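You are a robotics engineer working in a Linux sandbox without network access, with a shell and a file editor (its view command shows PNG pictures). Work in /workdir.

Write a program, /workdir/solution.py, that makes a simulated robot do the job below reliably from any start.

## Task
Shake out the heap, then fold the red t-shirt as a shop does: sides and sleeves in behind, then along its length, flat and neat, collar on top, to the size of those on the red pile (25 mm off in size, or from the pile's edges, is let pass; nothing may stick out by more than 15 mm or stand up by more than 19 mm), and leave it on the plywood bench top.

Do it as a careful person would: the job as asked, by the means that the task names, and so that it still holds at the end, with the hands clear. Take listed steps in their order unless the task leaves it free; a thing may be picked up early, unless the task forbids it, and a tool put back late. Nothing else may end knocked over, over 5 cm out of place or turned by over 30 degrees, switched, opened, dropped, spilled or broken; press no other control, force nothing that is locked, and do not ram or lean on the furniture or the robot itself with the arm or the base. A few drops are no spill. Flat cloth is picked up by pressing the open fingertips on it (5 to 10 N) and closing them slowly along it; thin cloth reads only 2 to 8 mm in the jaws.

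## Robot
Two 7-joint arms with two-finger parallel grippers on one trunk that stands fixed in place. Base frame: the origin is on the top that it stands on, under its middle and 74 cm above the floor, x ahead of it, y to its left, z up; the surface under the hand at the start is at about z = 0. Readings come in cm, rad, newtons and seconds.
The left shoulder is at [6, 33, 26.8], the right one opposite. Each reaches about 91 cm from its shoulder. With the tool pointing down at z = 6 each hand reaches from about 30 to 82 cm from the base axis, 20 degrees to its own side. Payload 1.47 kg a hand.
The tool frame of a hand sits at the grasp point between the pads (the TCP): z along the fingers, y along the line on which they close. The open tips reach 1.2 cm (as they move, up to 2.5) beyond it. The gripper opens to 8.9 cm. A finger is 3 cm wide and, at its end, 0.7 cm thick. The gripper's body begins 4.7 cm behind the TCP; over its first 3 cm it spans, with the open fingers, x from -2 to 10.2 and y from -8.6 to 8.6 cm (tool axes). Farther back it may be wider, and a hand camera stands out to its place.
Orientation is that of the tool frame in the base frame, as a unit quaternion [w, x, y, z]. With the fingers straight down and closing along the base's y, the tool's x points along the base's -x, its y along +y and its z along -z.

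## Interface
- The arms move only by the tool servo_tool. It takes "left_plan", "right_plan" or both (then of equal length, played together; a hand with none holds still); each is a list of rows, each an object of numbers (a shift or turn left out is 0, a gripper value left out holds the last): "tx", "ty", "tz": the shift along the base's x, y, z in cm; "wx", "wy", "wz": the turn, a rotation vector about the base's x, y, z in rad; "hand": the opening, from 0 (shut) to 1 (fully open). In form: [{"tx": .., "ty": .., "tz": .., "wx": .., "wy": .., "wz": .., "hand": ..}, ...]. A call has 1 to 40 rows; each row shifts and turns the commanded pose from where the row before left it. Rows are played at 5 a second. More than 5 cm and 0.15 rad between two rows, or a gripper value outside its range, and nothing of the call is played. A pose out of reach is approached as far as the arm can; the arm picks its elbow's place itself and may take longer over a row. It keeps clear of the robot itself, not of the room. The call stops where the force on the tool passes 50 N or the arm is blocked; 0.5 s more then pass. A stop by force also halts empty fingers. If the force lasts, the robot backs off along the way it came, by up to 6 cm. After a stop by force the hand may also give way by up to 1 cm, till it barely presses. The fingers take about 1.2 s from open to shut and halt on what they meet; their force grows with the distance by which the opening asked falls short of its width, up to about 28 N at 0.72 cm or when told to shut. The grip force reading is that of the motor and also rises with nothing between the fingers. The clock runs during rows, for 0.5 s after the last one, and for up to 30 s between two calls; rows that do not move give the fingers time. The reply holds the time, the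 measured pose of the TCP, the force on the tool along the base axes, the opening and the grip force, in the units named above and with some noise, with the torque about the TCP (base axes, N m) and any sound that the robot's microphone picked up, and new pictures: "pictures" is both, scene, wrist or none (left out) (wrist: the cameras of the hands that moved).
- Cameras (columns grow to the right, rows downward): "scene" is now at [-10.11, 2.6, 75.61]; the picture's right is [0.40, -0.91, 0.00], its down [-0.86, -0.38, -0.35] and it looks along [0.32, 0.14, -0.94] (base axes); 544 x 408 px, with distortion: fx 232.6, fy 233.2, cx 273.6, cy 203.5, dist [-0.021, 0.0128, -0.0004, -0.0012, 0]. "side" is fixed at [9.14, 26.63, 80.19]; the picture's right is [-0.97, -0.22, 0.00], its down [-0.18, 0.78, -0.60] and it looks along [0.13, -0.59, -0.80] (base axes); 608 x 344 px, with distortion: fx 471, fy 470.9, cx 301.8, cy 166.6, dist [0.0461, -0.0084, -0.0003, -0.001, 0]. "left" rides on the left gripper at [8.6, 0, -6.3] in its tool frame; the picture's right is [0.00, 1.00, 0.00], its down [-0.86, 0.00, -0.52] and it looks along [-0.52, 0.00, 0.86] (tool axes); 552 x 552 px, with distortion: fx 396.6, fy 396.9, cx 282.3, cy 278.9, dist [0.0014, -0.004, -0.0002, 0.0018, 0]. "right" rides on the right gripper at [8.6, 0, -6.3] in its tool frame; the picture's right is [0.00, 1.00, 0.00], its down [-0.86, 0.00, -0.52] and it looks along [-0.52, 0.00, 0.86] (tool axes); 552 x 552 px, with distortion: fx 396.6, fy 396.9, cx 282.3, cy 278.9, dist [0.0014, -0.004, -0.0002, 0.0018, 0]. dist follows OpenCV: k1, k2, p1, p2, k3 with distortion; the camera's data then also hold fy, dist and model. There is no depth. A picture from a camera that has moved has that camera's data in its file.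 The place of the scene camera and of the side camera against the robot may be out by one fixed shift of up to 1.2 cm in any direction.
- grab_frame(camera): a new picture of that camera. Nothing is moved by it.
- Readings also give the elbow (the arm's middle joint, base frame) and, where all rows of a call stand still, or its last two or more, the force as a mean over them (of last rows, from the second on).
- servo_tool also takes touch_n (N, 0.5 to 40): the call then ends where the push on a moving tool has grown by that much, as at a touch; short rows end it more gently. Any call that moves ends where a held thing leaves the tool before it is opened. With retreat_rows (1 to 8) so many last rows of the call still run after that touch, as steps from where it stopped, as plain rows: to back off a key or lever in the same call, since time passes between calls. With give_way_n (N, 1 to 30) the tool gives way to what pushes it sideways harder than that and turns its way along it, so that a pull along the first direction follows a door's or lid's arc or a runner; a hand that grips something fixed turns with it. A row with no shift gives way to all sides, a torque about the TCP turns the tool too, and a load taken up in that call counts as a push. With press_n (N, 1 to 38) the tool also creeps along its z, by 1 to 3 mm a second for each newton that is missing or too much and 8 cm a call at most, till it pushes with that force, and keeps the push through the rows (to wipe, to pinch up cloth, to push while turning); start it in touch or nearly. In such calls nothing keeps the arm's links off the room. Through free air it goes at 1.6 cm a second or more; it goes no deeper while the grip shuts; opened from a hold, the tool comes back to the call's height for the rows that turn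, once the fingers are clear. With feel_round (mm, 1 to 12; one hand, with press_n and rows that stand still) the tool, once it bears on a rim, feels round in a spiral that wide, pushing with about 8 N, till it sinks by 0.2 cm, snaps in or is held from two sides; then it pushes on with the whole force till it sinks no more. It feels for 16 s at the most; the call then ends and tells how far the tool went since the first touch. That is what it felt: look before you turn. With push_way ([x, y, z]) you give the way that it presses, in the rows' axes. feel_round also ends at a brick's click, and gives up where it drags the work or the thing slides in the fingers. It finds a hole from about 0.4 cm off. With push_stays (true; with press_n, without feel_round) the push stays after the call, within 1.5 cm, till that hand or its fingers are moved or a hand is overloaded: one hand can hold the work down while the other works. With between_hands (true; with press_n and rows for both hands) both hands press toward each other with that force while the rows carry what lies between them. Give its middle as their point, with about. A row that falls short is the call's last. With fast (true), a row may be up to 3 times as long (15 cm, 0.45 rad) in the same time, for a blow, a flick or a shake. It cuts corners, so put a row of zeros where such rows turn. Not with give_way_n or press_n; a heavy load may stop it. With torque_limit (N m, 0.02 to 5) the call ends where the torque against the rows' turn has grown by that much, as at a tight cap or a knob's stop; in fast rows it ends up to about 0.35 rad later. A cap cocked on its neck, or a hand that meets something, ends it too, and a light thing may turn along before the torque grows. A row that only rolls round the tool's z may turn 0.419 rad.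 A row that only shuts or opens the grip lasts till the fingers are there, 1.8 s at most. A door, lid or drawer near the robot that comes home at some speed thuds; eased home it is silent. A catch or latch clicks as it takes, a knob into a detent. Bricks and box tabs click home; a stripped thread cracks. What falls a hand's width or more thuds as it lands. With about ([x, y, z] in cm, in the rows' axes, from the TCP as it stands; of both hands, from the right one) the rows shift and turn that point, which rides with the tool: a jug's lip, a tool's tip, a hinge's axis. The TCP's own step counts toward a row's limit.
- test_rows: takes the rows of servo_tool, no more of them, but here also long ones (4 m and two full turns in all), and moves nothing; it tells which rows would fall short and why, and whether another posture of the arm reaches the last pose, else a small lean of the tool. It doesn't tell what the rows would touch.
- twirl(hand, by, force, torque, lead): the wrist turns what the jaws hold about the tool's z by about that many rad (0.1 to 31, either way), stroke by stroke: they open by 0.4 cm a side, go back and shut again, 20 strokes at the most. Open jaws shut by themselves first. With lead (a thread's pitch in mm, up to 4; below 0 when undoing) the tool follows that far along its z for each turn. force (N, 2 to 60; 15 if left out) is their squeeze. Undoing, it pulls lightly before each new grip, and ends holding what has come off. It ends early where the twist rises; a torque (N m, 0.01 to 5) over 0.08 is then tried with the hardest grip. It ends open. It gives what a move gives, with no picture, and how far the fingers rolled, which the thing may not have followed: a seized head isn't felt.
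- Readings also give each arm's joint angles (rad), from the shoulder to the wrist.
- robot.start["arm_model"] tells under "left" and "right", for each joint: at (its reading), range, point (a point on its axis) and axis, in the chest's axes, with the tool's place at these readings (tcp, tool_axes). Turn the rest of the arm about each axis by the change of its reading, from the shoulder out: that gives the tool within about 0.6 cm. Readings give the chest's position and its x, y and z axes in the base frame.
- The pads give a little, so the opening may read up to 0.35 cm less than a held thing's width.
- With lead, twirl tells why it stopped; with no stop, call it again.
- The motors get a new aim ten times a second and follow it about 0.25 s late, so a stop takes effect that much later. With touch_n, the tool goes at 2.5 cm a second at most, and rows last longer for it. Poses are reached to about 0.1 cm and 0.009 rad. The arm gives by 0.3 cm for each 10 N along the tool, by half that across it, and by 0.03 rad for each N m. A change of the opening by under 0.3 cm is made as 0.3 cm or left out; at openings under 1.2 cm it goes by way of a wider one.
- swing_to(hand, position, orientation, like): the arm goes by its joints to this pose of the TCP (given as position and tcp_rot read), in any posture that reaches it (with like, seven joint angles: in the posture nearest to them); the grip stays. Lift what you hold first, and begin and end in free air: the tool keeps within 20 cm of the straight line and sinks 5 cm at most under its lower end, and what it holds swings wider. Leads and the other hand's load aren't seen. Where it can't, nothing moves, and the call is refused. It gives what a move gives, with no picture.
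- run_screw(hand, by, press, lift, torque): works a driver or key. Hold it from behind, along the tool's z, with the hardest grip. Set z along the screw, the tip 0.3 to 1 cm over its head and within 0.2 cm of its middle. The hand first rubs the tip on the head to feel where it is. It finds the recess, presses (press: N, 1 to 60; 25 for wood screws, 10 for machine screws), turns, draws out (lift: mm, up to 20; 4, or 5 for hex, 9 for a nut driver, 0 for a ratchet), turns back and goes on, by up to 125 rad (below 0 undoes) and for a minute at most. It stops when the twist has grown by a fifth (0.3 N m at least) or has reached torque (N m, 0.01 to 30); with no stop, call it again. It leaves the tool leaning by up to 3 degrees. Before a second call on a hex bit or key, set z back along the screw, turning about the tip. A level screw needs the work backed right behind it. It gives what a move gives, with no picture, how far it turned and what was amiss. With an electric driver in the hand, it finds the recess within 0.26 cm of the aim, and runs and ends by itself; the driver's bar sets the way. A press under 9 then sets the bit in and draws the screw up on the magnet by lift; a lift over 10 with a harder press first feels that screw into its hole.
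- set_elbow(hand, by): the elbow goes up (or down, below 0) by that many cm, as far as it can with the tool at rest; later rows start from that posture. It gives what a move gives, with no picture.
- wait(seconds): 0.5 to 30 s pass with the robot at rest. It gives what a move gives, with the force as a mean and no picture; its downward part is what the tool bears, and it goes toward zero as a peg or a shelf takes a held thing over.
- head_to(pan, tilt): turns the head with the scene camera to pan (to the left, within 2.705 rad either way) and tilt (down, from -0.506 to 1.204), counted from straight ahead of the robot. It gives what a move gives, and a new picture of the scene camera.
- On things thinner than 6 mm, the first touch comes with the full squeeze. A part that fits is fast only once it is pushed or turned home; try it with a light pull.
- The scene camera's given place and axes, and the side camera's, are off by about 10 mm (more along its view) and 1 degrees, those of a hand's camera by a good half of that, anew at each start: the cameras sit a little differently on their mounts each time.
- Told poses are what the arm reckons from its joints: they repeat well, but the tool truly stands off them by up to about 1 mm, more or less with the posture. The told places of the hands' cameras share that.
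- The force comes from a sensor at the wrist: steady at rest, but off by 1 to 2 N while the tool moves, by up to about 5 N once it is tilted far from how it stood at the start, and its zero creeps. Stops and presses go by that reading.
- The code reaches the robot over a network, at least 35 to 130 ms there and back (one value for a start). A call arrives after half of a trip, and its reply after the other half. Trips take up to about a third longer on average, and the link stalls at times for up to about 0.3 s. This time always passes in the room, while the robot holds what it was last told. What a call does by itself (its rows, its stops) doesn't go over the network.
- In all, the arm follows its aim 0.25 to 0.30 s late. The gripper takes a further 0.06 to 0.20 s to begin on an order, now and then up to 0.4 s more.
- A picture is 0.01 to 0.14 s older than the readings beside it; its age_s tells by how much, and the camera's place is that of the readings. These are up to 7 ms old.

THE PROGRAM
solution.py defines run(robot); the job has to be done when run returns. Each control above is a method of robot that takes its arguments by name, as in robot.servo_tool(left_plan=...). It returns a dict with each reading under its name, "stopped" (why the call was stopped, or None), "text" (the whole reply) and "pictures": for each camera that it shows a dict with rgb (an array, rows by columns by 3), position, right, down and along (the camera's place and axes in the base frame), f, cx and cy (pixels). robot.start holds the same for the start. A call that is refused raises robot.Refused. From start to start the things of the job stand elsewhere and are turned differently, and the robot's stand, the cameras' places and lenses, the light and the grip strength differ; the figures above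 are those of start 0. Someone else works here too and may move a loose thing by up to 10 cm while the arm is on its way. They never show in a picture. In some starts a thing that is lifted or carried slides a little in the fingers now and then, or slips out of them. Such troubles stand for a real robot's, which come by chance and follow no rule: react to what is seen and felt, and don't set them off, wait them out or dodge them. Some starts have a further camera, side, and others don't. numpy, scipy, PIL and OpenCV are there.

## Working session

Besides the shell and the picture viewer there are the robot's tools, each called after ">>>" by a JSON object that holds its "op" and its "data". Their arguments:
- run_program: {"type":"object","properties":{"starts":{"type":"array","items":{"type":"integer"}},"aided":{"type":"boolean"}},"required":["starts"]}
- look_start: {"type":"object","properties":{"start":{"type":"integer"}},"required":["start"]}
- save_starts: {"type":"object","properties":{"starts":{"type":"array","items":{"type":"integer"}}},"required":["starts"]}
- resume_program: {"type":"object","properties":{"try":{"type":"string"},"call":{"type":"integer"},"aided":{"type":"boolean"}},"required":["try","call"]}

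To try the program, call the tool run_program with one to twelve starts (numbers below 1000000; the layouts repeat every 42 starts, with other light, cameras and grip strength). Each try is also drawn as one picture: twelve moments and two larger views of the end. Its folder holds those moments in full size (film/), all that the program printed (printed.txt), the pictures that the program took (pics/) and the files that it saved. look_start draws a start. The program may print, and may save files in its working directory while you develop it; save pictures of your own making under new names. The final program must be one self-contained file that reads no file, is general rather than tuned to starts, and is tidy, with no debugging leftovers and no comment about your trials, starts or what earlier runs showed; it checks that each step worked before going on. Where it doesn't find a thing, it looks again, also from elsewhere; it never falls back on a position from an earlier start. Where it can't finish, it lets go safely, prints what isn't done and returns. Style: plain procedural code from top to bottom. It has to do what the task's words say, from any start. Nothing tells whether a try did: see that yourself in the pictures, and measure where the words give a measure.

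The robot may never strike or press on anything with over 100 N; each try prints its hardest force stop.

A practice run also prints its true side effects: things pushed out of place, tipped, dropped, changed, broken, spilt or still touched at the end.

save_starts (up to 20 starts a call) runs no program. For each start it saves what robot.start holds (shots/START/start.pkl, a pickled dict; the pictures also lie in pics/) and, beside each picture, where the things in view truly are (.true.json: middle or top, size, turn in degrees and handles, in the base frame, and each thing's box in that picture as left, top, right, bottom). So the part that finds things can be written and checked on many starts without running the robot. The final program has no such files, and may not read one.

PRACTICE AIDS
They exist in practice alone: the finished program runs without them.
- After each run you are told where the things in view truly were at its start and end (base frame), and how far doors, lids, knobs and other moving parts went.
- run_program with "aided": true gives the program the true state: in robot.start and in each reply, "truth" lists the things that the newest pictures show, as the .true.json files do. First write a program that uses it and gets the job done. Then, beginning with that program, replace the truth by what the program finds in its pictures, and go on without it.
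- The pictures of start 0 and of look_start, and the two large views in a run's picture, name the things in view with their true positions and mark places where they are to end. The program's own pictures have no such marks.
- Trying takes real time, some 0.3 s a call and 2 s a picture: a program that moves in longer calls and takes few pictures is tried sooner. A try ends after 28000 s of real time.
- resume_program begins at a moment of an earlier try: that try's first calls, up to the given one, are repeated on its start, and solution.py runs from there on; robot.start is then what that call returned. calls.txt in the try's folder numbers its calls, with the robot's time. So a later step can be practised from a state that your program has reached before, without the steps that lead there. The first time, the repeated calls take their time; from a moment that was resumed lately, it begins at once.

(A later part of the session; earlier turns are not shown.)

```bash
cd /workdir; ls; ls dev dev/p; wc -l dev/p/* dev/x_full.py solution.py; cat dev/mk.sh dev/mm.sh
```

```text
dev
pics
runs
shots
solution.py
start0
dev:
base.py
col.py
corners.py
devhead.py
e1.py
e2.py
e3.py
f1.py
f2.py
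f3.py
f4.py
fit.py
fitnull.py
gaps.py
k1.py
kin.py
lg.py
lib0.py
lib1.py
looks.py
mk.sh
mm.sh
mock.py
mock0.py
mont.py
old2_4_cloth.py
old_4_cloth.py
p
patch_full.py
patch_survey.py
replay.py
scenes0.png
scenes16.png
scenes32.png
sol_012.py
summ.py
t.png
t1.py
t_a.png
tops.py
x_full.py
x_pinch.py
x_survey.py

dev/p:
0_head.py
1_arms.py
2_eyes.py
3_survey.py
4_shirt.py
5_cloth.py
    43 dev/p/0_head.py
   274 dev/p/1_arms.py
   123 dev/p/2_eyes.py
   199 dev/p/3_survey.py
   149 dev/p/4_shirt.py
   278 dev/p/5_cloth.py
    52 dev/x_full.py
  1180 solution.py
  2298 total
#!/bin/bash
# dev/mk.sh tail.py  -> solution.py with the dev logging
cd /workdir; cat dev/p/0_head.py dev/devhead.py dev/p/[1-8]_*.py "$@" > solution.py
#!/bin/bash
cd /workdir; for s in "$@"; do echo "== $s"; timeout 200 python3 dev/mock.py $s /workdir/dev/patch_full.py 2>&1 | tail -3; grep -E '!!|WARN|MISHAP' /tmp/mock/log.txt | sed "s/'//g" | cut -c1-170| head -${N:-14}; grep '^#' /tmp/mock/log.txt | tail -1; done
```

```bash
cd /workdir; cat dev/p/0_head.py dev/p/1_arms.py
```

```text
"""Shake out the red t-shirt and fold it to the size of the shirts on the red pile.

Lengths are in cm, places in the base frame.
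"""
import cv2
import numpy as np
from scipy.spatial.transform import Rotation

HANDS = ("left", "right")
SIDE = {"left": 1, "right": -1}
OTHER = {"left": "right", "right": "left"}
UP = np.array([0.0, 0.0, 1.0])
FULL_OPENING = 8.88
LENGTH = 68.7    # of the t-shirt
NEAREST = 19.0   # how close to the trunk the hands can hold it up

NOW = {}    # the robot's latest readings
ROOM = {}   # what is known of the bench and the things on it


class Mishap(Exception):
    """A step did not work; the text says how."""


def unit(v):
    return v / (np.linalg.norm(v, axis=-1, keepdims=True) + 1e-9)


def dot(a, b):
    return (a * b).sum(-1)


def over(v):
    return np.maximum(v, 0.0)


def angle(a, b):
    return np.degrees(np.arccos(np.clip(dot(unit(np.asarray(a, float)), unit(np.asarray(b, float))), -1, 1)))


def at_height(p, z):
    return np.array([p[0], p[1], z], float)


# ---------------------------------------------------------------- choosing poses

def tool_axes(yaw, tilt, roll):
    """The fingers lean by tilt toward the heading yaw; at roll 0 the camera is on that side."""
    angles = np.stack(np.broadcast_arrays(yaw, 180.0 - tilt, roll + 180.0), -1).reshape(-1, 3)
    return Rotation.from_euler("ZYZ", angles, degrees=True).as_matrix()


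AXES = np.concatenate([tool_axes(np.arange(0, 360, 10), 0, 0),
                       tool_axes(*np.meshgrid(np.arange(0, 360, 15), np.r_[20, 13:105:13], np.arange(0, 360, 30)))])
CAMERA_SIDE, JAW_LINE, FINGERS = AXES[:, :, 0], AXES[:, :, 1], AXES[:, :, 2]
HAND_BALLS = np.array([[0, 0, -24.6], [0, 0, -18], [0, 0, -12], [-6, 0, -11], [10, 0, -8], [0, 4, -6], [0, -4, -6], [0, 0, -0.5]])
BALL_RADII = np.array([7.0, 7.5, 9.5, 7.5, 6.5, 6.0, 5.5, 5.0, 5.0, 3.0, 3.5, 3.0, 3.0, 1.5])


def shoulder_of(hand):
    return np.array([6.0, 33.0 * SIDE[hand], 26.8])


def arm_balls(hand, elbow, wrist, p, R):
    """The middles of balls that cover an arm, from the shoulder to the fingers."""
    upper = [shoulder_of(hand) + t * (elbow - shoulder_of(hand)) for t in (0.3, 0.65, 1)]
    lower = [elbow + t * (wrist - elbow) for t in (0.35, 0.7, 1)]
    return np.concatenate([np.stack(upper + lower, -2), p[..., None, :] + HAND_BALLS @ np.swapaxes(R, -1, -2)], -2)


def into_walls(balls):
    radii = BALL_RADII[:, None]
    return (over(ROOM["low"] + radii - balls) + over(balls + radii - ROOM["high"])).max((-1, -2))


def into_things(balls):
    return sum(over(BALL_RADII - np.linalg.norm(over(low - balls) + over(balls - high), axis=-1))[..., 3:].max(-1)
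               for low, high in ROOM["boxes"].values())


def into_each_other(balls, others):
    squares = dot(balls, balls)[..., None] - 2 * balls @ np.swapaxes(others, -1, -2) + dot(others, others)[..., None, :]
    gaps = np.sqrt(over(squares)) - BALL_RADII[:, None] - BALL_RADII
    return over(2.0 - gaps.min((-1, -2)))


def posture(hand, p, R):
    """For tool poses, with the elbow up: the arm's balls, the span from shoulder to wrist and the joint angles."""
    upper_arm, forearm = 29.77, 35.12
    along = R[..., 2]
    reach = p - 24.65 * along - shoulder_of(hand)
    fore, offset = unit(p - shoulder_of(hand)) - 0.5 * UP, 0.0
    for _ in range(8):
        offset = unit(offset + 2.0 * unit(fore - dot(fore, along)[..., None] * along))
        wrist = reach - 7.6 * offset
        span = np.linalg.norm(wrist, axis=-1)
        out = unit(wrist * [1, 1, 0])
        s = np.clip(span, 8.0, upper_arm + forearm - 0.04)
        rise = np.arcsin(wrist[..., 2] / span) + np.arccos((upper_arm ** 2 + s * s - forearm ** 2) / (2 * upper_arm * s))
        pitch = rise - np.arccos((s * s - upper_arm ** 2 - forearm ** 2) / (2 * upper_arm * forearm)) - 0.2225
        fore = np.cos(pitch)[..., None] * out + np.sin(pitch)[..., None] * UP
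    elbow = upper_arm * (np.cos(rise)[..., None] * out + np.sin(rise)[..., None] * UP)
    hinge, across = np.cross(along, offset), np.cross(out, UP)
    sense = -SIDE[hand]
    joints = np.stack([sense * np.arctan2(out[..., 1], out[..., 0]), 1.3935 - rise, 0 * rise, rise - pitch + 0.1775,
                       sense * np.arctan2(dot(np.cross(across, hinge), fore), dot(across, hinge)),
                       np.arccos(np.clip(dot(fore, along), -1, 1)),
                       sense * np.arctan2(dot(np.cross(offset, R[..., 0]), along), dot(offset, R[..., 0]))], -1)
    return arm_balls(hand, shoulder_of(hand) + elbow, shoulder_of(hand) + wrist, p, R), span, joints


def strain(hand, p, R):
    """How far tool poses go beyond the arm's easy range or into the room and its things; with their balls and joint angles."""
    balls, span, joints = posture(hand, p, R)
    cost = into_walls(balls) + into_things(balls) + over(span - 62.5) + over(21.0 - span)
    cost += 0.3 * over(-3.0 - balls[..., 2, 0]) + 0.2 * over(24.0 - np.linalg.norm((balls[..., 5, :] - shoulder_of(hand))[..., :2], axis=-1))
    cost += 10 * (over(abs(joints[..., [0, 4, 6]]) - [2.2, 2.0, 2.5]).sum(-1) + over(abs(joints[..., 5] - 1.45) - 0.9))
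    return cost, balls, joints


def options_at(hand, point, dislike, offset, count):
    """The best poses that bring the tool's point offset to point. dislike rates each of AXES, in degrees."""
    allowed = dislike < dislike.min() + 90
    R = AXES[allowed]
    p = np.asarray(point, float) - R @ np.asarray(offset, float)
    cost, balls, joints = strain(hand, p, R)
    cost = dislike[allowed] + 25 * cost + 3 * abs(joints[:, 6])
    best = np.argsort(cost)[:count]
    return {"p": p[best], "R": R[best], "cost": cost[best], "balls": balls[best], "joints": joints[best]}


def easiest_way(hand, stations, others, effort):
    """Which of the options to take at each station, for little strain and little joint travel, clear of the other arm."""
    before, total, links = posture(hand, *pose(hand))[2][None], np.zeros(1), []
    before[0, 6] = NOW[hand + "_joint angles"][6]
    for station, other in zip(stations, others):
        joints = station["joints"]
        costs = total + effort * (dot(joints, joints)[:, None] - 2 * joints @ before.T + dot(before, before))
        links.append(costs.argmin(1))
        before, total = joints, costs.min(1) + station["cost"] + (0 if other is None else 25 * into_each_other(station["balls"], other))
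    picks = [total.argmin()]
    for link in links[:0:-1]:
        picks.insert(0, link[picks[0]])
    return picks


def choose_poses(ways, dislikes, offset=(0, 0, 0), effort=3.0):
    """Legs that lead a point of each tool through the points of its way. dislikes holds, by hand, a rating for each point."""
    stations = {hand: [options_at(hand, *at, offset, 300) for at in zip(ways[hand], dislikes[hand])] for hand in ways}
    count = len(next(iter(ways.values())))
    balls = {hand: [None if hand in ways else posture(hand, *pose(hand))[0]] * count for hand in HANDS}
    legs = [{} for _ in range(count)]
    for hand in (list(ways) * 2)[:2 * len(ways) - 1]:
        for k, pick in enumerate(easiest_way(hand, stations[hand], balls[OTHER[hand]], effort)):
            legs[k][hand], balls[hand][k] = (stations[hand][k]["p"][pick], stations[hand][k]["R"][pick]), stations[hand][k]["balls"][pick]
    return legs


def choose_pose(hand, point, dislike, offset=(0, 0, 0)):
    station = options_at(hand, point, dislike, offset, 100)
    pick = easiest_way(hand, [station], [None], 3.0)[0]
    return station["p"][pick], station["R"][pick]


def off_line(directions, line):
    return 90 - abs(90 - angle(directions, line))


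def easy_pose(hand, point):
    """A pose with the fingers as far down as is easy and the camera on the side away from the shoulder."""
    out = unit((np.asarray(point) - shoulder_of(hand)) * [1, 1, 0])
    return choose_pose(hand, point, 0.5 * angle(FINGERS, -UP) + off_line(JAW_LINE, np.cross(out, UP)))


def rest_pose(hand):
    return easy_pose(hand, (43.0, 31.0 * SIDE[hand], 34.0))


# ---------------------------------------------------------------- moving

DETOURS = np.array([[0, 0, 0], [6, 0, 0], [13, 0, 0], [-7, 0, 0], [0, 0, 10], [4, 10, 0], [4, -10, 0]], float)


def pose(hand):
    w, x, y, z = NOW[hand + "_tcp_rot"]
    return np.array(NOW[hand + "_position"], float), Rotation.from_quat([x, y, z, w]).as_matrix()


def shifted(hand, by):
    p, R = pose(hand)
    return p + by, R


def holds(hand):
    return 0.1 < NOW[hand + "_grip_width"] < 2.5 and NOW[hand + "_grasp_force"] > 2


def turn_about(axis, angles):
    K = np.cross(np.eye(3), axis)
    return np.eye(3) + np.sin(angles)[..., None, None] * K + (1 - np.cos(angles))[..., None, None] * (K @ K)


def chain(hand, joints):
    """For rows of joint angles: the tool's pose, and a point on each joint's axis and that axis."""
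    model = ROOM["arms"][hand]
    R, t = np.eye(3), np.zeros((len(joints), 3)) + NOW["chest position"]
    points, axes = [], []
    for point, axis, change in zip(np.array(model["point"]), unit(np.array(model["axis"])), (joints - model["at"]).T):
        points.append(t + R @ point)
        R = R @ turn_about(axis, change)
        axes.append(R @ axis)
        t = points[-1] - R @ point
    return t + R @ np.array(model["tcp"]), R @ np.transpose(model["tool_axes"]), np.stack(points, 1), np.stack(axes, 1)


def rehearse(hand, joints, p, R):
    """Follow paths as the arm's servo does. Gives, along each, the joint angles, the balls and the shortfall."""
    joints = np.tile(joints, (len(p), 1))
    low, high = np.transpose(ROOM["arms"][hand]["range"])
    trace = []
    for k in range(p.shape[1]):
        for _ in range(2):
            tcp, axes_now, points, axes = chain(hand, joints)
            error = np.c_[p[:, k] - tcp, 15 * np.cross(axes_now, R[:, k], axis=1).sum(-1)]
            J = np.concatenate([np.cross(axes, tcp[:, None] - points), 30 * axes], -1)
            step = J @ np.linalg.solve(J.swapaxes(1, 2) @ J + np.eye(6), error[..., None])
            joints = np.clip(joints + np.clip(step[..., 0], -0.4, 0.4), low + 0.1, high - 0.03)
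        trace.append((joints, arm_balls(hand, points[:, 3], points[:, 5], p[:, k], R[:, k]), np.linalg.norm(error, axis=1)))
    return [np.stack(item, 1) for item in zip(*trace)]


def route(start, goal, detour, long_way, n):
    """n + 1 poses from start to goal, bent aside by detour, the tool rolling the short or the long way round."""
    t = np.linspace(0, 1, n + 1)
    p = start[0] + np.outer(t, goal[0] - start[0]) + np.outer(4 * t * (1 - t), detour)
    fingers = start[1][:, 2], goal[1][:, 2]
    leaning = turn_about(unit(np.cross(*fingers)), t * np.radians(angle(*fingers))) @ start[1]
    rest = leaning[-1].T @ goal[1]
    roll = np.arctan2(rest[1, 0], rest[0, 0])
    return p, leaning @ turn_about(UP, t * (roll - long_way * np.copysign(2 * np.pi, roll)))


def row_count(way, step):
    p, R = way
    turn = np.sqrt(((R[1:] - R[:-1]) ** 2).sum((1, 2)) / 2).max() * (len(p) - 1)
    return int(np.ceil(max(np.linalg.norm(np.diff(p, axis=0), axis=1).max() * (len(p) - 1) / step, turn / 0.33, 0.01) - 1e-6))


def plan_leg(at, joints, leg):
    """The rows of one leg for both hands. at and joints, the state before it, are brought up to date."""
    goal = {hand: leg.get(hand, at[hand]) for hand in HANDS}
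    ways, traces, costs = {}, {}, {}
    for hand in HANDS:
        free = hand in leg and "step" not in leg
        rolls = (0, 1) if dot(at[hand][1][:, 0], goal[hand][1][:, 0]) < 0.5 else (0,)
        ways[hand] = [(detour, long_way) for detour in DETOURS[:None if free else 1] for long_way in rolls]
    n = 1 + max(row_count(route(at[hand], goal[hand], *ways[hand][-1], 12), 7.0) for hand in HANDS)
    for hand in HANDS:
        p, R = map(np.array, zip(*[route(at[hand], goal[hand], *way, n) for way in ways[hand]]))
        traces[hand] = _, balls, short = rehearse(hand, joints[hand], p[:, 1:], R[:, 1:])
        trouble = 3 * into_walls(balls) + into_things(balls) + over(short - 1.0) + 0.3 * over(-6.0 - balls[..., 2, 0])
        costs[hand] = trouble.sum(1) + [0.06 * np.linalg.norm(detour) + long_way for detour, long_way in ways[hand]]
    clash = into_each_other(traces["left"][1][:, None], traces["right"][1][None]).sum(-1)
    total = costs["left"][:, None] + costs["right"] + clash
    best = dict(zip(HANDS, np.unravel_index(total.argmin(), total.shape)))
    n = max([leg.get("rows", 1)] + [row_count(route(at[hand], goal[hand], *ways[hand][best[hand]], 12), leg.get("step", 9.0)) for hand in HANDS])
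    rows = {}
    for hand in HANDS:
        depth = into_walls(traces[hand][1][best[hand]])
        log_plan(hand, depth, traces[hand][2][best[hand]], traces[hand][1][best[hand]], clash[best['left'], best['right']], ways[hand][best[hand]])  # DEV
        if depth.max() > max(3.0, depth[0] + 0.5):
            raise Mishap(f"the {hand} arm has no room")
        p, R = route(at[hand], goal[hand], *ways[hand][best[hand]], n)
        steps = np.c_[np.diff(p, axis=0), Rotation.from_matrix(R[1:] @ R[:-1].swapaxes(1, 2)).as_rotvec()]
        rows[hand] = [dict(zip(("tx", "ty", "tz", "wx", "wy", "wz"), step)) for step in steps.tolist()]
        if hand in leg.get("open", {}):
            rows[hand][0]["hand"] = float(leg["open"][hand] / FULL_OPENING)
        at[hand], joints[hand] = goal[hand], traces[hand][0][best[hand], -1]
    return rows


def swing(robot, hand, p, R):
    """Swing an arm to a pose, into the posture with the elbow up and the wrist unwound."""
    x, y, z, w = Rotation.from_matrix(R).as_quat().tolist()
    NOW.update(robot.swing_to(hand=hand, position=p.tolist(), orientation=[w, x, y, z], like=posture(hand, p, R)[2].tolist()))


def move(robot, *legs, pictures="none", **options):
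    """Play legs one after the other and return the new pictures.

    A leg holds a pose under each moving hand's name. It may hold "open" (the opening, by hand), "rows" (their least
    number) and "step" (cm a row; such a leg is kept straight).
    """
    for hand in HANDS:
        if abs(NOW[hand + "_joint angles"][2]) > 1.5 and pose(hand)[0][2] > 20 and not holds(hand):
            swing(robot, hand, *pose(hand))
        sag = posture(hand, *pose(hand))[0][2] - NOW[hand + "_elbow"]
        if np.linalg.norm(sag) > 11.0 and sag[2] > 1.5:
            NOW.update(robot.set_elbow(hand=hand, by=float(sag[2])))
    at = {hand: pose(hand) for hand in HANDS}
    joints = {hand: np.array(NOW[hand + "_joint angles"]) for hand in HANDS}
    plans = {hand: [] for hand in HANDS if any(hand in leg or hand in leg.get("open", {}) for leg in legs)}
    for leg in legs:
        rows = plan_leg(at, joints, leg)
        for hand in plans:
            plans[hand] += rows[hand]
    count = max(map(len, plans.values()))
    most = 40
    if _sys._getframe(1).f_code.co_name in DEV.get('split', ()): most = -(-count // DEV['split'][_sys._getframe(1).f_code.co_name])  # DEV
    for first in range(0, count, most):
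        part = {hand + "_plan": rows[first:first + most] for hand, rows in plans.items()}
        fast = any(np.linalg.norm([row["tx"], row["ty"], row["tz"]]) > 4.99
                   or np.linalg.norm([row["wx"], row["wy"], row["wz"]]) > 0.149 for rows in part.values() for row in rows)
        NOW.update(robot.servo_tool(**part, **options, fast=fast, pictures=pictures if first + most >= count or most < 40 else "none"))
        if NOW["stopped"] and not ("touch_n" in options and "as much as was asked" in NOW["stopped"]):
            raise Mishap("a move " + NOW["stopped"].split(";")[0])
    return {name: dict(picture, name=name, readings=dict(NOW, pictures=None)) for name, picture in NOW["pictures"].items()}
```

```bash
cd /workdir; cat dev/p/2_eyes.py dev/p/3_survey.py
```

```text
# ---------------------------------------------------------------- seeing

LENS = np.array([8.6, 0.0, -6.3])             # a hand camera's place in its tool frame
GAZE = AXES @ np.array([-0.33, 0.0, 0.94])    # the middle of what it sees ahead of the fingers


def view_pose(hand, eye, target):
    return choose_pose(hand, eye, 2 * angle(GAZE, np.subtract(target, eye)), LENS)


def camera_axes(picture):
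    return np.array([picture["right"], picture["down"], picture["along"]], float)


def camera_matrix(picture):
    return np.array([[picture["f"], 0, picture["cx"]], [0, picture.get("fy", picture["f"]), picture["cy"]], [0, 0, 1.0]])


def project(picture, points):
    seen = (np.asarray(points, float) - picture["position"]) @ camera_axes(picture).T
    x, y = (np.clip(seen[..., k] / np.maximum(seen[..., 2], 1e-3), -2, 2) for k in (0, 1))
    k1, k2, p1, p2, k3 = picture.get("dist", np.zeros(5))
    r2 = x * x + y * y
    gain = 1 + r2 * (k1 + r2 * (k2 + r2 * k3))
    bent = np.stack([x * gain + 2 * p1 * x * y + p2 * (r2 + 2 * x * x), y * gain + p1 * (r2 + 2 * y * y) + 2 * p2 * x * y], -1)
    K = camera_matrix(picture)
    return bent * [K[0, 0], K[1, 1]] + K[:2, 2]


def rays(picture, pixels):
    flat = cv2.undistortPoints(np.asarray(pixels, float).reshape(-1, 1, 2), camera_matrix(picture),
                               np.asarray(picture.get("dist", np.zeros(5)), float)).reshape(-1, 2)
    return unit(np.c_[flat, np.ones(len(flat))] @ camera_axes(picture))


def behind_robot(picture):
    """The pixels of a picture that the robot covers."""
    if "covered" in picture:
        return picture["covered"]
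    covered = np.zeros(picture["rgb"].shape[:2], np.uint8)
    readings = picture["readings"]
    balls = [((4.0 - 0.15 * z, 0.0, z), 4.5) for z in range(0, 60, 4)]
    for hand in HANDS:
        p, R, points, _ = chain(hand, np.array([readings[hand + "_joint angles"]]))
        arm = list(zip(arm_balls(hand, points[:, 3], points[:, 5], p, R)[0], np.minimum(BALL_RADII, 7.0) + 0.5))
        balls += [(at_height(shoulder_of(hand), z), 7.0) for z in range(2, 28, 5)] + (arm[:5] if hand == picture["name"] else arm)
    for middle, radius in balls:
        seen = camera_axes(picture) @ (np.asarray(middle) - picture["position"])
        if seen[2] > max(radius, 0.55 * np.linalg.norm(seen)):
            size = picture["f"] * radius / seen[2] * np.sqrt(np.linalg.norm(seen) / seen[2])
            cv2.circle(covered, project(picture, middle).astype(int).tolist(), int(size), 1, -1)
    if picture["name"] in HANDS:
        half = readings[picture["name"] + "_grip_width"] / 22
        side = np.array([[half + 0.10, 0.10], [half + 0.20, 0.45], [half + 0.38, 0.75]])
        outline = np.r_[side, side[::-1] * [-1, 1]] * picture["f"] + [picture["cx"], picture["cy"]]
        cv2.fillPoly(covered, [outline.astype(np.int32)], 1)
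    picture["covered"] = covered > 0
    return picture["covered"]


def log_colours(picture):
    if "colours" not in picture:
        picture["colours"] = np.log(cv2.GaussianBlur(picture["rgb"].astype(np.float32), (0, 0), 0.8) + 4)
    return picture["colours"]


def cleaned(mask, size=3):
    return cv2.morphologyEx(mask.astype(np.uint8), cv2.MORPH_OPEN, cv2.getStructuringElement(cv2.MORPH_ELLIPSE, (size, size)))


def red(picture):
    return cv2.morphologyEx(cleaned(log_colours(picture) @ [1, -1.55, 0.55] > 0.4), cv2.MORPH_CLOSE, np.ones((3, 3), np.uint8))


def warmth(picture):
    return cv2.blur(log_colours(picture) @ [1, -1.25, 0.25], (3, 3))


def grey(picture):
    return cleaned(warmth(picture) < ROOM["wood"][picture["name"]] - 0.075, 5)


def brightness(picture):
    return log_colours(picture) @ [0.6, 0.3, 0.1]


def grid(xs, ys, z):
    return np.stack(np.broadcast_arrays(np.asarray(xs, float)[:, None], np.asarray(ys, float), z), -1)


def sample(picture, values, points):
    """A picture's values at a grid of points in the room; NaN where a point is not in view."""
    uv = project(picture, points).astype(np.float32)
    values = np.where(behind_robot(picture), np.nan, values).astype(np.float32)
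    return cv2.remap(values, uv[..., 0], uv[..., 1], cv2.INTER_LINEAR, borderValue=np.nan)


def merged(pictures, quality, points):
    """The mean of a quality, such as red, over the pictures that show each point."""
    layers = np.array([sample(picture, quality(picture), points) for picture in pictures])
    count = np.isfinite(layers).sum(0)
    return np.where(count > 0, np.nansum(layers, 0) / np.maximum(count, 1), np.nan)


def blobs(mask, least):
    """The connected parts of a mask that have at least so many cells, the largest first."""
    count, labels, stats, _ = cv2.connectedComponentsWithStats(mask.astype(np.uint8), connectivity=4)
    return [labels == k for k in 1 + np.argsort(-stats[1:, 4]) if stats[k, 4] >= least]


def rectangle(points):
    """The smallest rectangle round level points: its middle, long axis, length, width and corners."""
    box = cv2.boxPoints(cv2.minAreaRect(np.asarray(points)[:, :2].astype(np.float32))).astype(float)
    long, short = sorted((box[1] - box[0], box[2] - box[1]), key=np.linalg.norm, reverse=True)
    return {"middle": at_height(box.mean(0), 0), "axis": at_height(unit(long), 0), "length": np.linalg.norm(long),
            "width": np.linalg.norm(short), "corners": box}


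def set_box(name, points, top, margin=0.0):
    """Note something that the arms have to keep clear of."""
    ROOM["boxes"][name] = at_height(points.min(0) - margin, -10.0), at_height(points.max(0) + margin, top)


# ---------------------------------------------------------------- the bench and the things on it

def look_round(robot, height):
    """Pictures of the whole bench from the hands' cameras."""
    pictures = []
    for eye, target in (((50, 24), (34, 8)), ((48, 32), (24, 55)), ((50, 33), (52, 72)), ((52, 26), (68, 16))):
        leg = {hand: view_pose(hand, (eye[0], eye[1] * SIDE[hand], height), (target[0], target[1] * SIDE[hand], 0)) for hand in HANDS}
        pictures += move(robot, dict(leg, open=dict.fromkeys(HANDS, 0.0), rows=6), pictures="wrist").values()
    return pictures


def open_ahead(pictures, far):
    """Whether two pictures agree on a floor beyond the bench's far edge; if not, a wall is taken to stand there."""
    floor = grid(np.arange(far + 25, far + 90), np.arange(-40, 40), -74.0)
    layers = [sample(picture, brightness(picture), floor) for picture in pictures]
    layers = [cv2.GaussianBlur(layer, (7, 7), 1.5) for layer in layers]
    layers = [layer - cv2.blur(layer, (11, 1)) for layer in layers]
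    both = np.isfinite(layers[0] + layers[1])
    log('  floor', both.sum(), np.corrcoef(layers[0][both], layers[1][both])[0, 1].round(2), layers[0][both].std().round(4))  # DEV
    return both.sum() > 500 and np.corrcoef(layers[0][both], layers[1][both])[0, 1] > 0.5


def find_things(pictures):
    """Note the bench's edges, and return roughly where the heap, the pile and the basket (or None) are."""
    ROOM["wood"] = {picture["name"]: np.percentile(warmth(picture)[:320][red(picture)[:320] == 0], 65) for picture in pictures[:2]}
    points = grid(np.arange(-10, 90, 0.5), np.arange(-110, 110, 0.5), 0.0)
    x, y = points[..., 0], points[..., 1]
    greys, reds = merged(pictures, grey, points), merged(pictures, red, points)
    top = blobs(cleaned((greys < 0.3) | (np.isnan(greys) & (x < 25) & (abs(y) < 48)), 7), 4000)
    if not top:
        raise Mishap("the bench was not seen")
    far = np.percentile(np.where(top[0], x, 0).max(0)[abs(y[0]) < 40], 60)
    spans = [np.percentile(y[top[0] & (abs(x - strip) < 4)], [0.5, 99.5]) for strip in (4.0, far - 6)]
    ends = np.array([max(spans[0][0], spans[1][0]), min(spans[0][1], spans[1][1])])
    ROOM.update(far=far, ends=ends, open_ahead=open_ahead(pictures[-2:], far))
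    ROOM["low"][1], ROOM["high"][1] = ends
    ROOM["low"][0], ROOM["high"][0] = (-20.0, far + 40) if ROOM["open_ahead"] else (-32.0, far - 0.5)
    on_bench = (x < far - 1.5) & (y > ends[0] + 1) & (y < ends[1] - 1)
    cloths = [points[blob] for blob in blobs(cleaned((reds > 0.5) & on_bench, 7), 800)[:2]]
    if len(cloths) < 2:
        raise Mishap("the heap and the pile were not both seen")
    heap, pile = sorted(cloths, key=len)
    baskets = blobs(cleaned((greys > 0.6) & on_bench & (x > 10), 21), 800)
    DEV['maps'] = greys, reds  # DEV
    return heap, pile, points[baskets[0]] if baskets else None


def top_of(pictures, quality, near, heights):
    """The rectangle of a thing's top, at the one of the heights where the pictures agree best on its outline."""
    xs, ys = near[0] + np.arange(-30, 30, 0.3), near[1] + np.arange(-26, 26, 0.3)
    masks = []
    for picture in pictures:
        rows, columns = np.indices(picture["rgb"].shape[:2])[:, ::4, ::4]
        ray = rays(picture, np.stack([columns, rows], -1))
        foot = picture["position"] - ray * picture["position"][2] / np.minimum(ray[:, 2:], -0.01)
        inside = (foot[:, 0] < ROOM["far"] - 1) & (abs(foot[:, 1] - ROOM["ends"].mean()) < np.ptp(ROOM["ends"]) / 2 - 1)
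        inside = cv2.resize(inside.reshape(rows.shape).astype(np.uint8), picture["rgb"].shape[1::-1], interpolation=cv2.INTER_NEAREST)
        masks.append(np.where(inside | (quality is red), quality(picture), np.nan))
    layers = [np.array([sample(picture, mask, grid(xs, ys, z)) for picture, mask in zip(pictures, masks)]) for z in heights]
    best = int(np.argmin([np.nanmean(abs(layer[0] - layer[-1])) for layer in layers]))
    parts = blobs(cleaned((layers[best] > 0.5).any(0) & ~(layers[best] < 0.5).any(0), 11), 3000)
    if not parts:
        raise Mishap("a thing on the bench was not seen from close by")
    points = grid(xs, ys, heights[best])
    part = min(parts, key=lambda part: np.linalg.norm(points[part].mean(0)[:2] - near[:2]))
    return dict(rectangle(points[part]), top=heights[best])


def look_closely(robot, near, level=0.0):
    """Two pictures of a place on the bench from above."""
    hand = "left" if near[1] > 0 else "right"
    outward = unit((near - shoulder_of(hand)) * [1, 1, 0])
    eye = at_height(near + outward * max(6.0, 44.0 - np.linalg.norm((near - shoulder_of(hand))[:2])), 55.0)
    p, R = view_pose(hand, eye, at_height(near, level + 5.0))
    aside = 6.0 * np.cross(UP, outward)
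    first = move(robot, {hand: (p + aside, R), OTHER[hand]: rest_pose(OTHER[hand]), "open": {hand: 0.0}}, pictures="wrist")
    return [first[hand], move(robot, {hand: (p - aside, R), "rows": 4}, pictures="wrist")[hand]]


def survey(robot):
    """Find the bench, the heap, the pile and the basket, and measure the last two."""
    heap, pile, basket = find_things(look_round(robot, 56.0 + 4 * ROOM["rounds"]))
    log('  bench', ROOM['far'], ROOM['ends'], ROOM['open_ahead'], 'heap', heap.mean(0), len(heap), 'pile', pile.mean(0), len(pile), 'basket', None if basket is None else basket.mean(0))  # DEV
    pile_side = int(pile[:, 1].mean() > heap[:, 1].mean())
    beyond = ROOM["ends"][1 - pile_side] + np.array([4.0, 60.0]) * (1 - 2 * pile_side)
    set_box("beyond", np.c_[[-20.0, 90.0], beyond], 6.0)
    set_box("further", np.c_[[-20.0, 90.0], beyond + 10 * (1 - 2 * pile_side)], 45.0)
    ROOM["high" if pile_side == 0 else "low"][1] = beyond[1]
    set_box("heap", heap, 15.0, 1.0)
    ROOM["heap"] = flat(heap.mean(0))
    ROOM["pile"] = top_of(look_closely(robot, pile.mean(0)), red, pile.mean(0), np.arange(1.0, 10.0, 0.4))
    set_box("pile", ROOM["pile"]["corners"], ROOM["pile"]["top"] + 3.0, 1.0)
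    ROOM["basket"] = None if basket is None else top_of(look_closely(robot, basket.mean(0)), grey, basket.mean(0), np.arange(4.0, 14.0, 0.4))
    log('  pile', {k: np.round(v, 1).tolist() for k, v in ROOM['pile'].items() if k != 'corners'}, '\n  basket', {k: np.round(v, 2).tolist() for k, v in ROOM['basket'].items() if k != 'corners'}, '\n ', [(t['centre'], t['yaw']) for t in (truth('folded'), truth('washing')) if t])  # DEV


def plan_work():
    """Choose which way the shirt is to lie, where it is spread, and where it ends, clear of the basket's place."""
    basket, (low, high) = ROOM["basket"], ROOM["boxes"]["pile"]
    pile_side = np.sign(low[1] + high[1] - ROOM["ends"].sum())
    free = np.array([ROOM["ends"][0] + 2, low[1] - 3] if pile_side > 0 else [high[1] + 3, ROOM["ends"][1] - 2])
    last = free.copy()
    if basket:
        last[int(pile_side < 0)] = pile_side * ((pile_side * basket["corners"][:, 1]).max() + 2)
    way = 1 if last.mean() < 0 else -1
    size = ROOM["pile"]["length"] + 1.5, ROOM["pile"]["width"] + 0.2
    ROOM.update(free=free, way=way, size=size, collar_hand=HANDS[way < 0], hem_hand=HANDS[way > 0],
                middle=np.clip(-11.0 * way, free[0] + LENGTH / 2, free[1] - LENGTH / 2),
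                side_fold=ROOM["far"] + 1.5 if ROOM["open_ahead"] else min(ROOM["far"] - 5.5, 65.5),
                last_fold=way * min(max(-4.0, (way * last).min() + size[0]), (way * last).max()))
    log('  work', {k: ROOM[k] for k in ('free', 'way', 'size', 'middle', 'side_fold', 'last_fold')}, last)  # DEV


# ---------------------------------------------------------------- making room

def find_basket(robot, near):
    """Where the basket stands now, close to near, the middle of its foot."""
    basket, pictures = ROOM["basket"], look_closely(robot, near, near[2])
    size = np.round(np.array([basket["width"], basket["length"]]) / 0.3).astype(int)
    finds = []
    for turn in np.radians(np.arange(-24, 25, 2)):
        R = turn_about(UP, turn) @ np.array([basket["axis"], np.cross(UP, basket["axis"]), UP]).T
        points = near + grid(np.arange(-30, 30, 0.3), np.arange(-27, 27, 0.3), basket["top"]) @ R.T
        layer = np.nan_to_num(merged(pictures, grey, points) - 0.6)
        sums = [cv2.boxFilter(layer, -1, (size + more).tolist(), normalize=False, borderType=cv2.BORDER_CONSTANT) for more in (-10, 0, 10)]
        score = (2 * sums[1] - sums[0] - sums[2]) / (10 * size.sum())
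        finds.append((score.max(), points.reshape(-1, 3)[score.argmax()] - basket["top"] * UP, R[:, 0]))
    score, foot, axis = max(finds, key=lambda find: find[0])
    log('  basket at', round(score, 2), foot, np.degrees(np.arctan2(axis[1], axis[0])).round(), (truth('washing') or {}).get('centre'))  # DEV
    if score < 0.35:
        raise Mishap("the basket was not seen")
    return foot, axis


def basket_way(foot, goal):
    """Where the basket's foot goes on a way round the front of the bench, a little above what lies beneath."""
    half = np.ptp(ROOM["basket"]["corners"], axis=0) / 2
    front = max(ROOM["far"] - half[0] - 4.0, foot[0], goal[0])
    corners = np.array([foot[:2], [front, foot[1]], [front, goal[1]], goal[:2]])
    along = np.r_[0, np.cumsum(np.linalg.norm(np.diff(corners, axis=0), axis=1))]
    steps = np.linspace(0, along[-1], int(along[-1] / 6.0) + 2)
    way = np.c_[np.interp(steps, along, corners[:, 0]), np.interp(steps, along, corners[:, 1]), np.full(len(steps), 2.5)]
    for name in ("pile", "heap"):
        low, high = ROOM["boxes"][name]
        above = ((way[:, :2] + half > low[:2]) & (way[:, :2] - half < high[:2])).all(1)
        for step in steps[above]:
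            way[:, 2] = np.maximum(way[:, 2], high[2] + 2.0 - 0.7 * over(abs(steps - step) - 7.0))
    return way


def carry_basket(robot, foot, axis, goal):
    """Take the basket by its rim and set the middle of its foot on goal. Gives where the foot came to rest."""
    basket = ROOM["basket"]
    way = np.r_[[foot], basket_way(foot, goal), [goal + 2.5 * UP]]
    choices = []
    for hand, side, turn in np.ndindex(2, 2, 2):
        hand, rim, jaws = HANDS[hand], (1 - 2 * side) * np.cross(UP, axis), (1 - 2 * turn) * np.cross(UP, axis)
        R = np.array([np.cross(UP, jaws), jaws, -UP]).T
        places = way + rim * (basket["width"] / 2 - 0.6) + (basket["top"] - 1.8) * UP
        cost, _, joints = strain(hand, places, np.broadcast_to(R, (len(way), 3, 3)))
        choices.append((cost.max() + 0.2 * abs(joints[:, 6]).max(), hand, places, R))
    cost, hand, places, R = min(choices, key=lambda choice: choice[0])
    log('  basket choices', [round(float(c[0]), 1) for c in choices], 'heights', way[:, 2])  # DEV
    aside = easy_pose(OTHER[hand], (40.0, -38.0 * SIDE[hand], 62.0))
    move(robot, {hand: (places[0] + 18 * UP, R), OTHER[hand]: aside, "open": {hand: 5.0}})
    move(robot, {hand: (places[0] + 6 * UP, R), "step": 4.0})
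    move(robot, {hand: (places[0], R), "step": 0.5}, touch_n=8.0)
    if NOW["stopped"] or not (move(robot, {"open": {hand: 0.0}}) or holds(hand)):
        raise Mishap("the basket's rim was missed")
    move(robot, *[{hand: (p, R), "step": 8.0} for p in places[1:-1]], {hand: (places[-1], R), "step": 3.0})
    move(robot, {hand: shifted(hand, -5.0 * UP), "step": 0.5}, touch_n=7.0)
    foot = foot + pose(hand)[0] - places[0]
    log('  set down at', foot)  # DEV
    move(robot, {"open": {hand: 5.0}, "rows": 3}, {hand: shifted(hand, 16 * UP), "step": 6.0})
    return foot


def move_basket(robot, near, goal):
    """Bring the basket from about near to goal. Gives where it was taken up, and where it stands."""
    origin = None
    for _ in range(5):
        try:
            near, axis = find_basket(robot, near)
            if np.linalg.norm((near - goal)[:2]) < 3.0:
                return near if origin is None else origin, near
            if origin is None or np.linalg.norm((near - origin)[:2]) < 12.0:
                origin = near
            near = carry_basket(robot, near, axis, goal)
        except Mishap as mishap:
            print("Trying again:", mishap)
            log('MISHAP', mishap)  # DEV
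            hand = min(HANDS, key=lambda hand: tips(hand)[2])
            if holds(hand):
                move(robot, {hand: shifted(hand, -12.0 * UP), "step": 0.5}, touch_n=7.0)
            if tips(hand)[2] < 25 and np.linalg.norm((tips(hand) - near)[:2]) > 22:
                near = at_height(tips(hand), 0.0)
            move(robot, *release())
    raise Mishap("the basket could not be moved")
```

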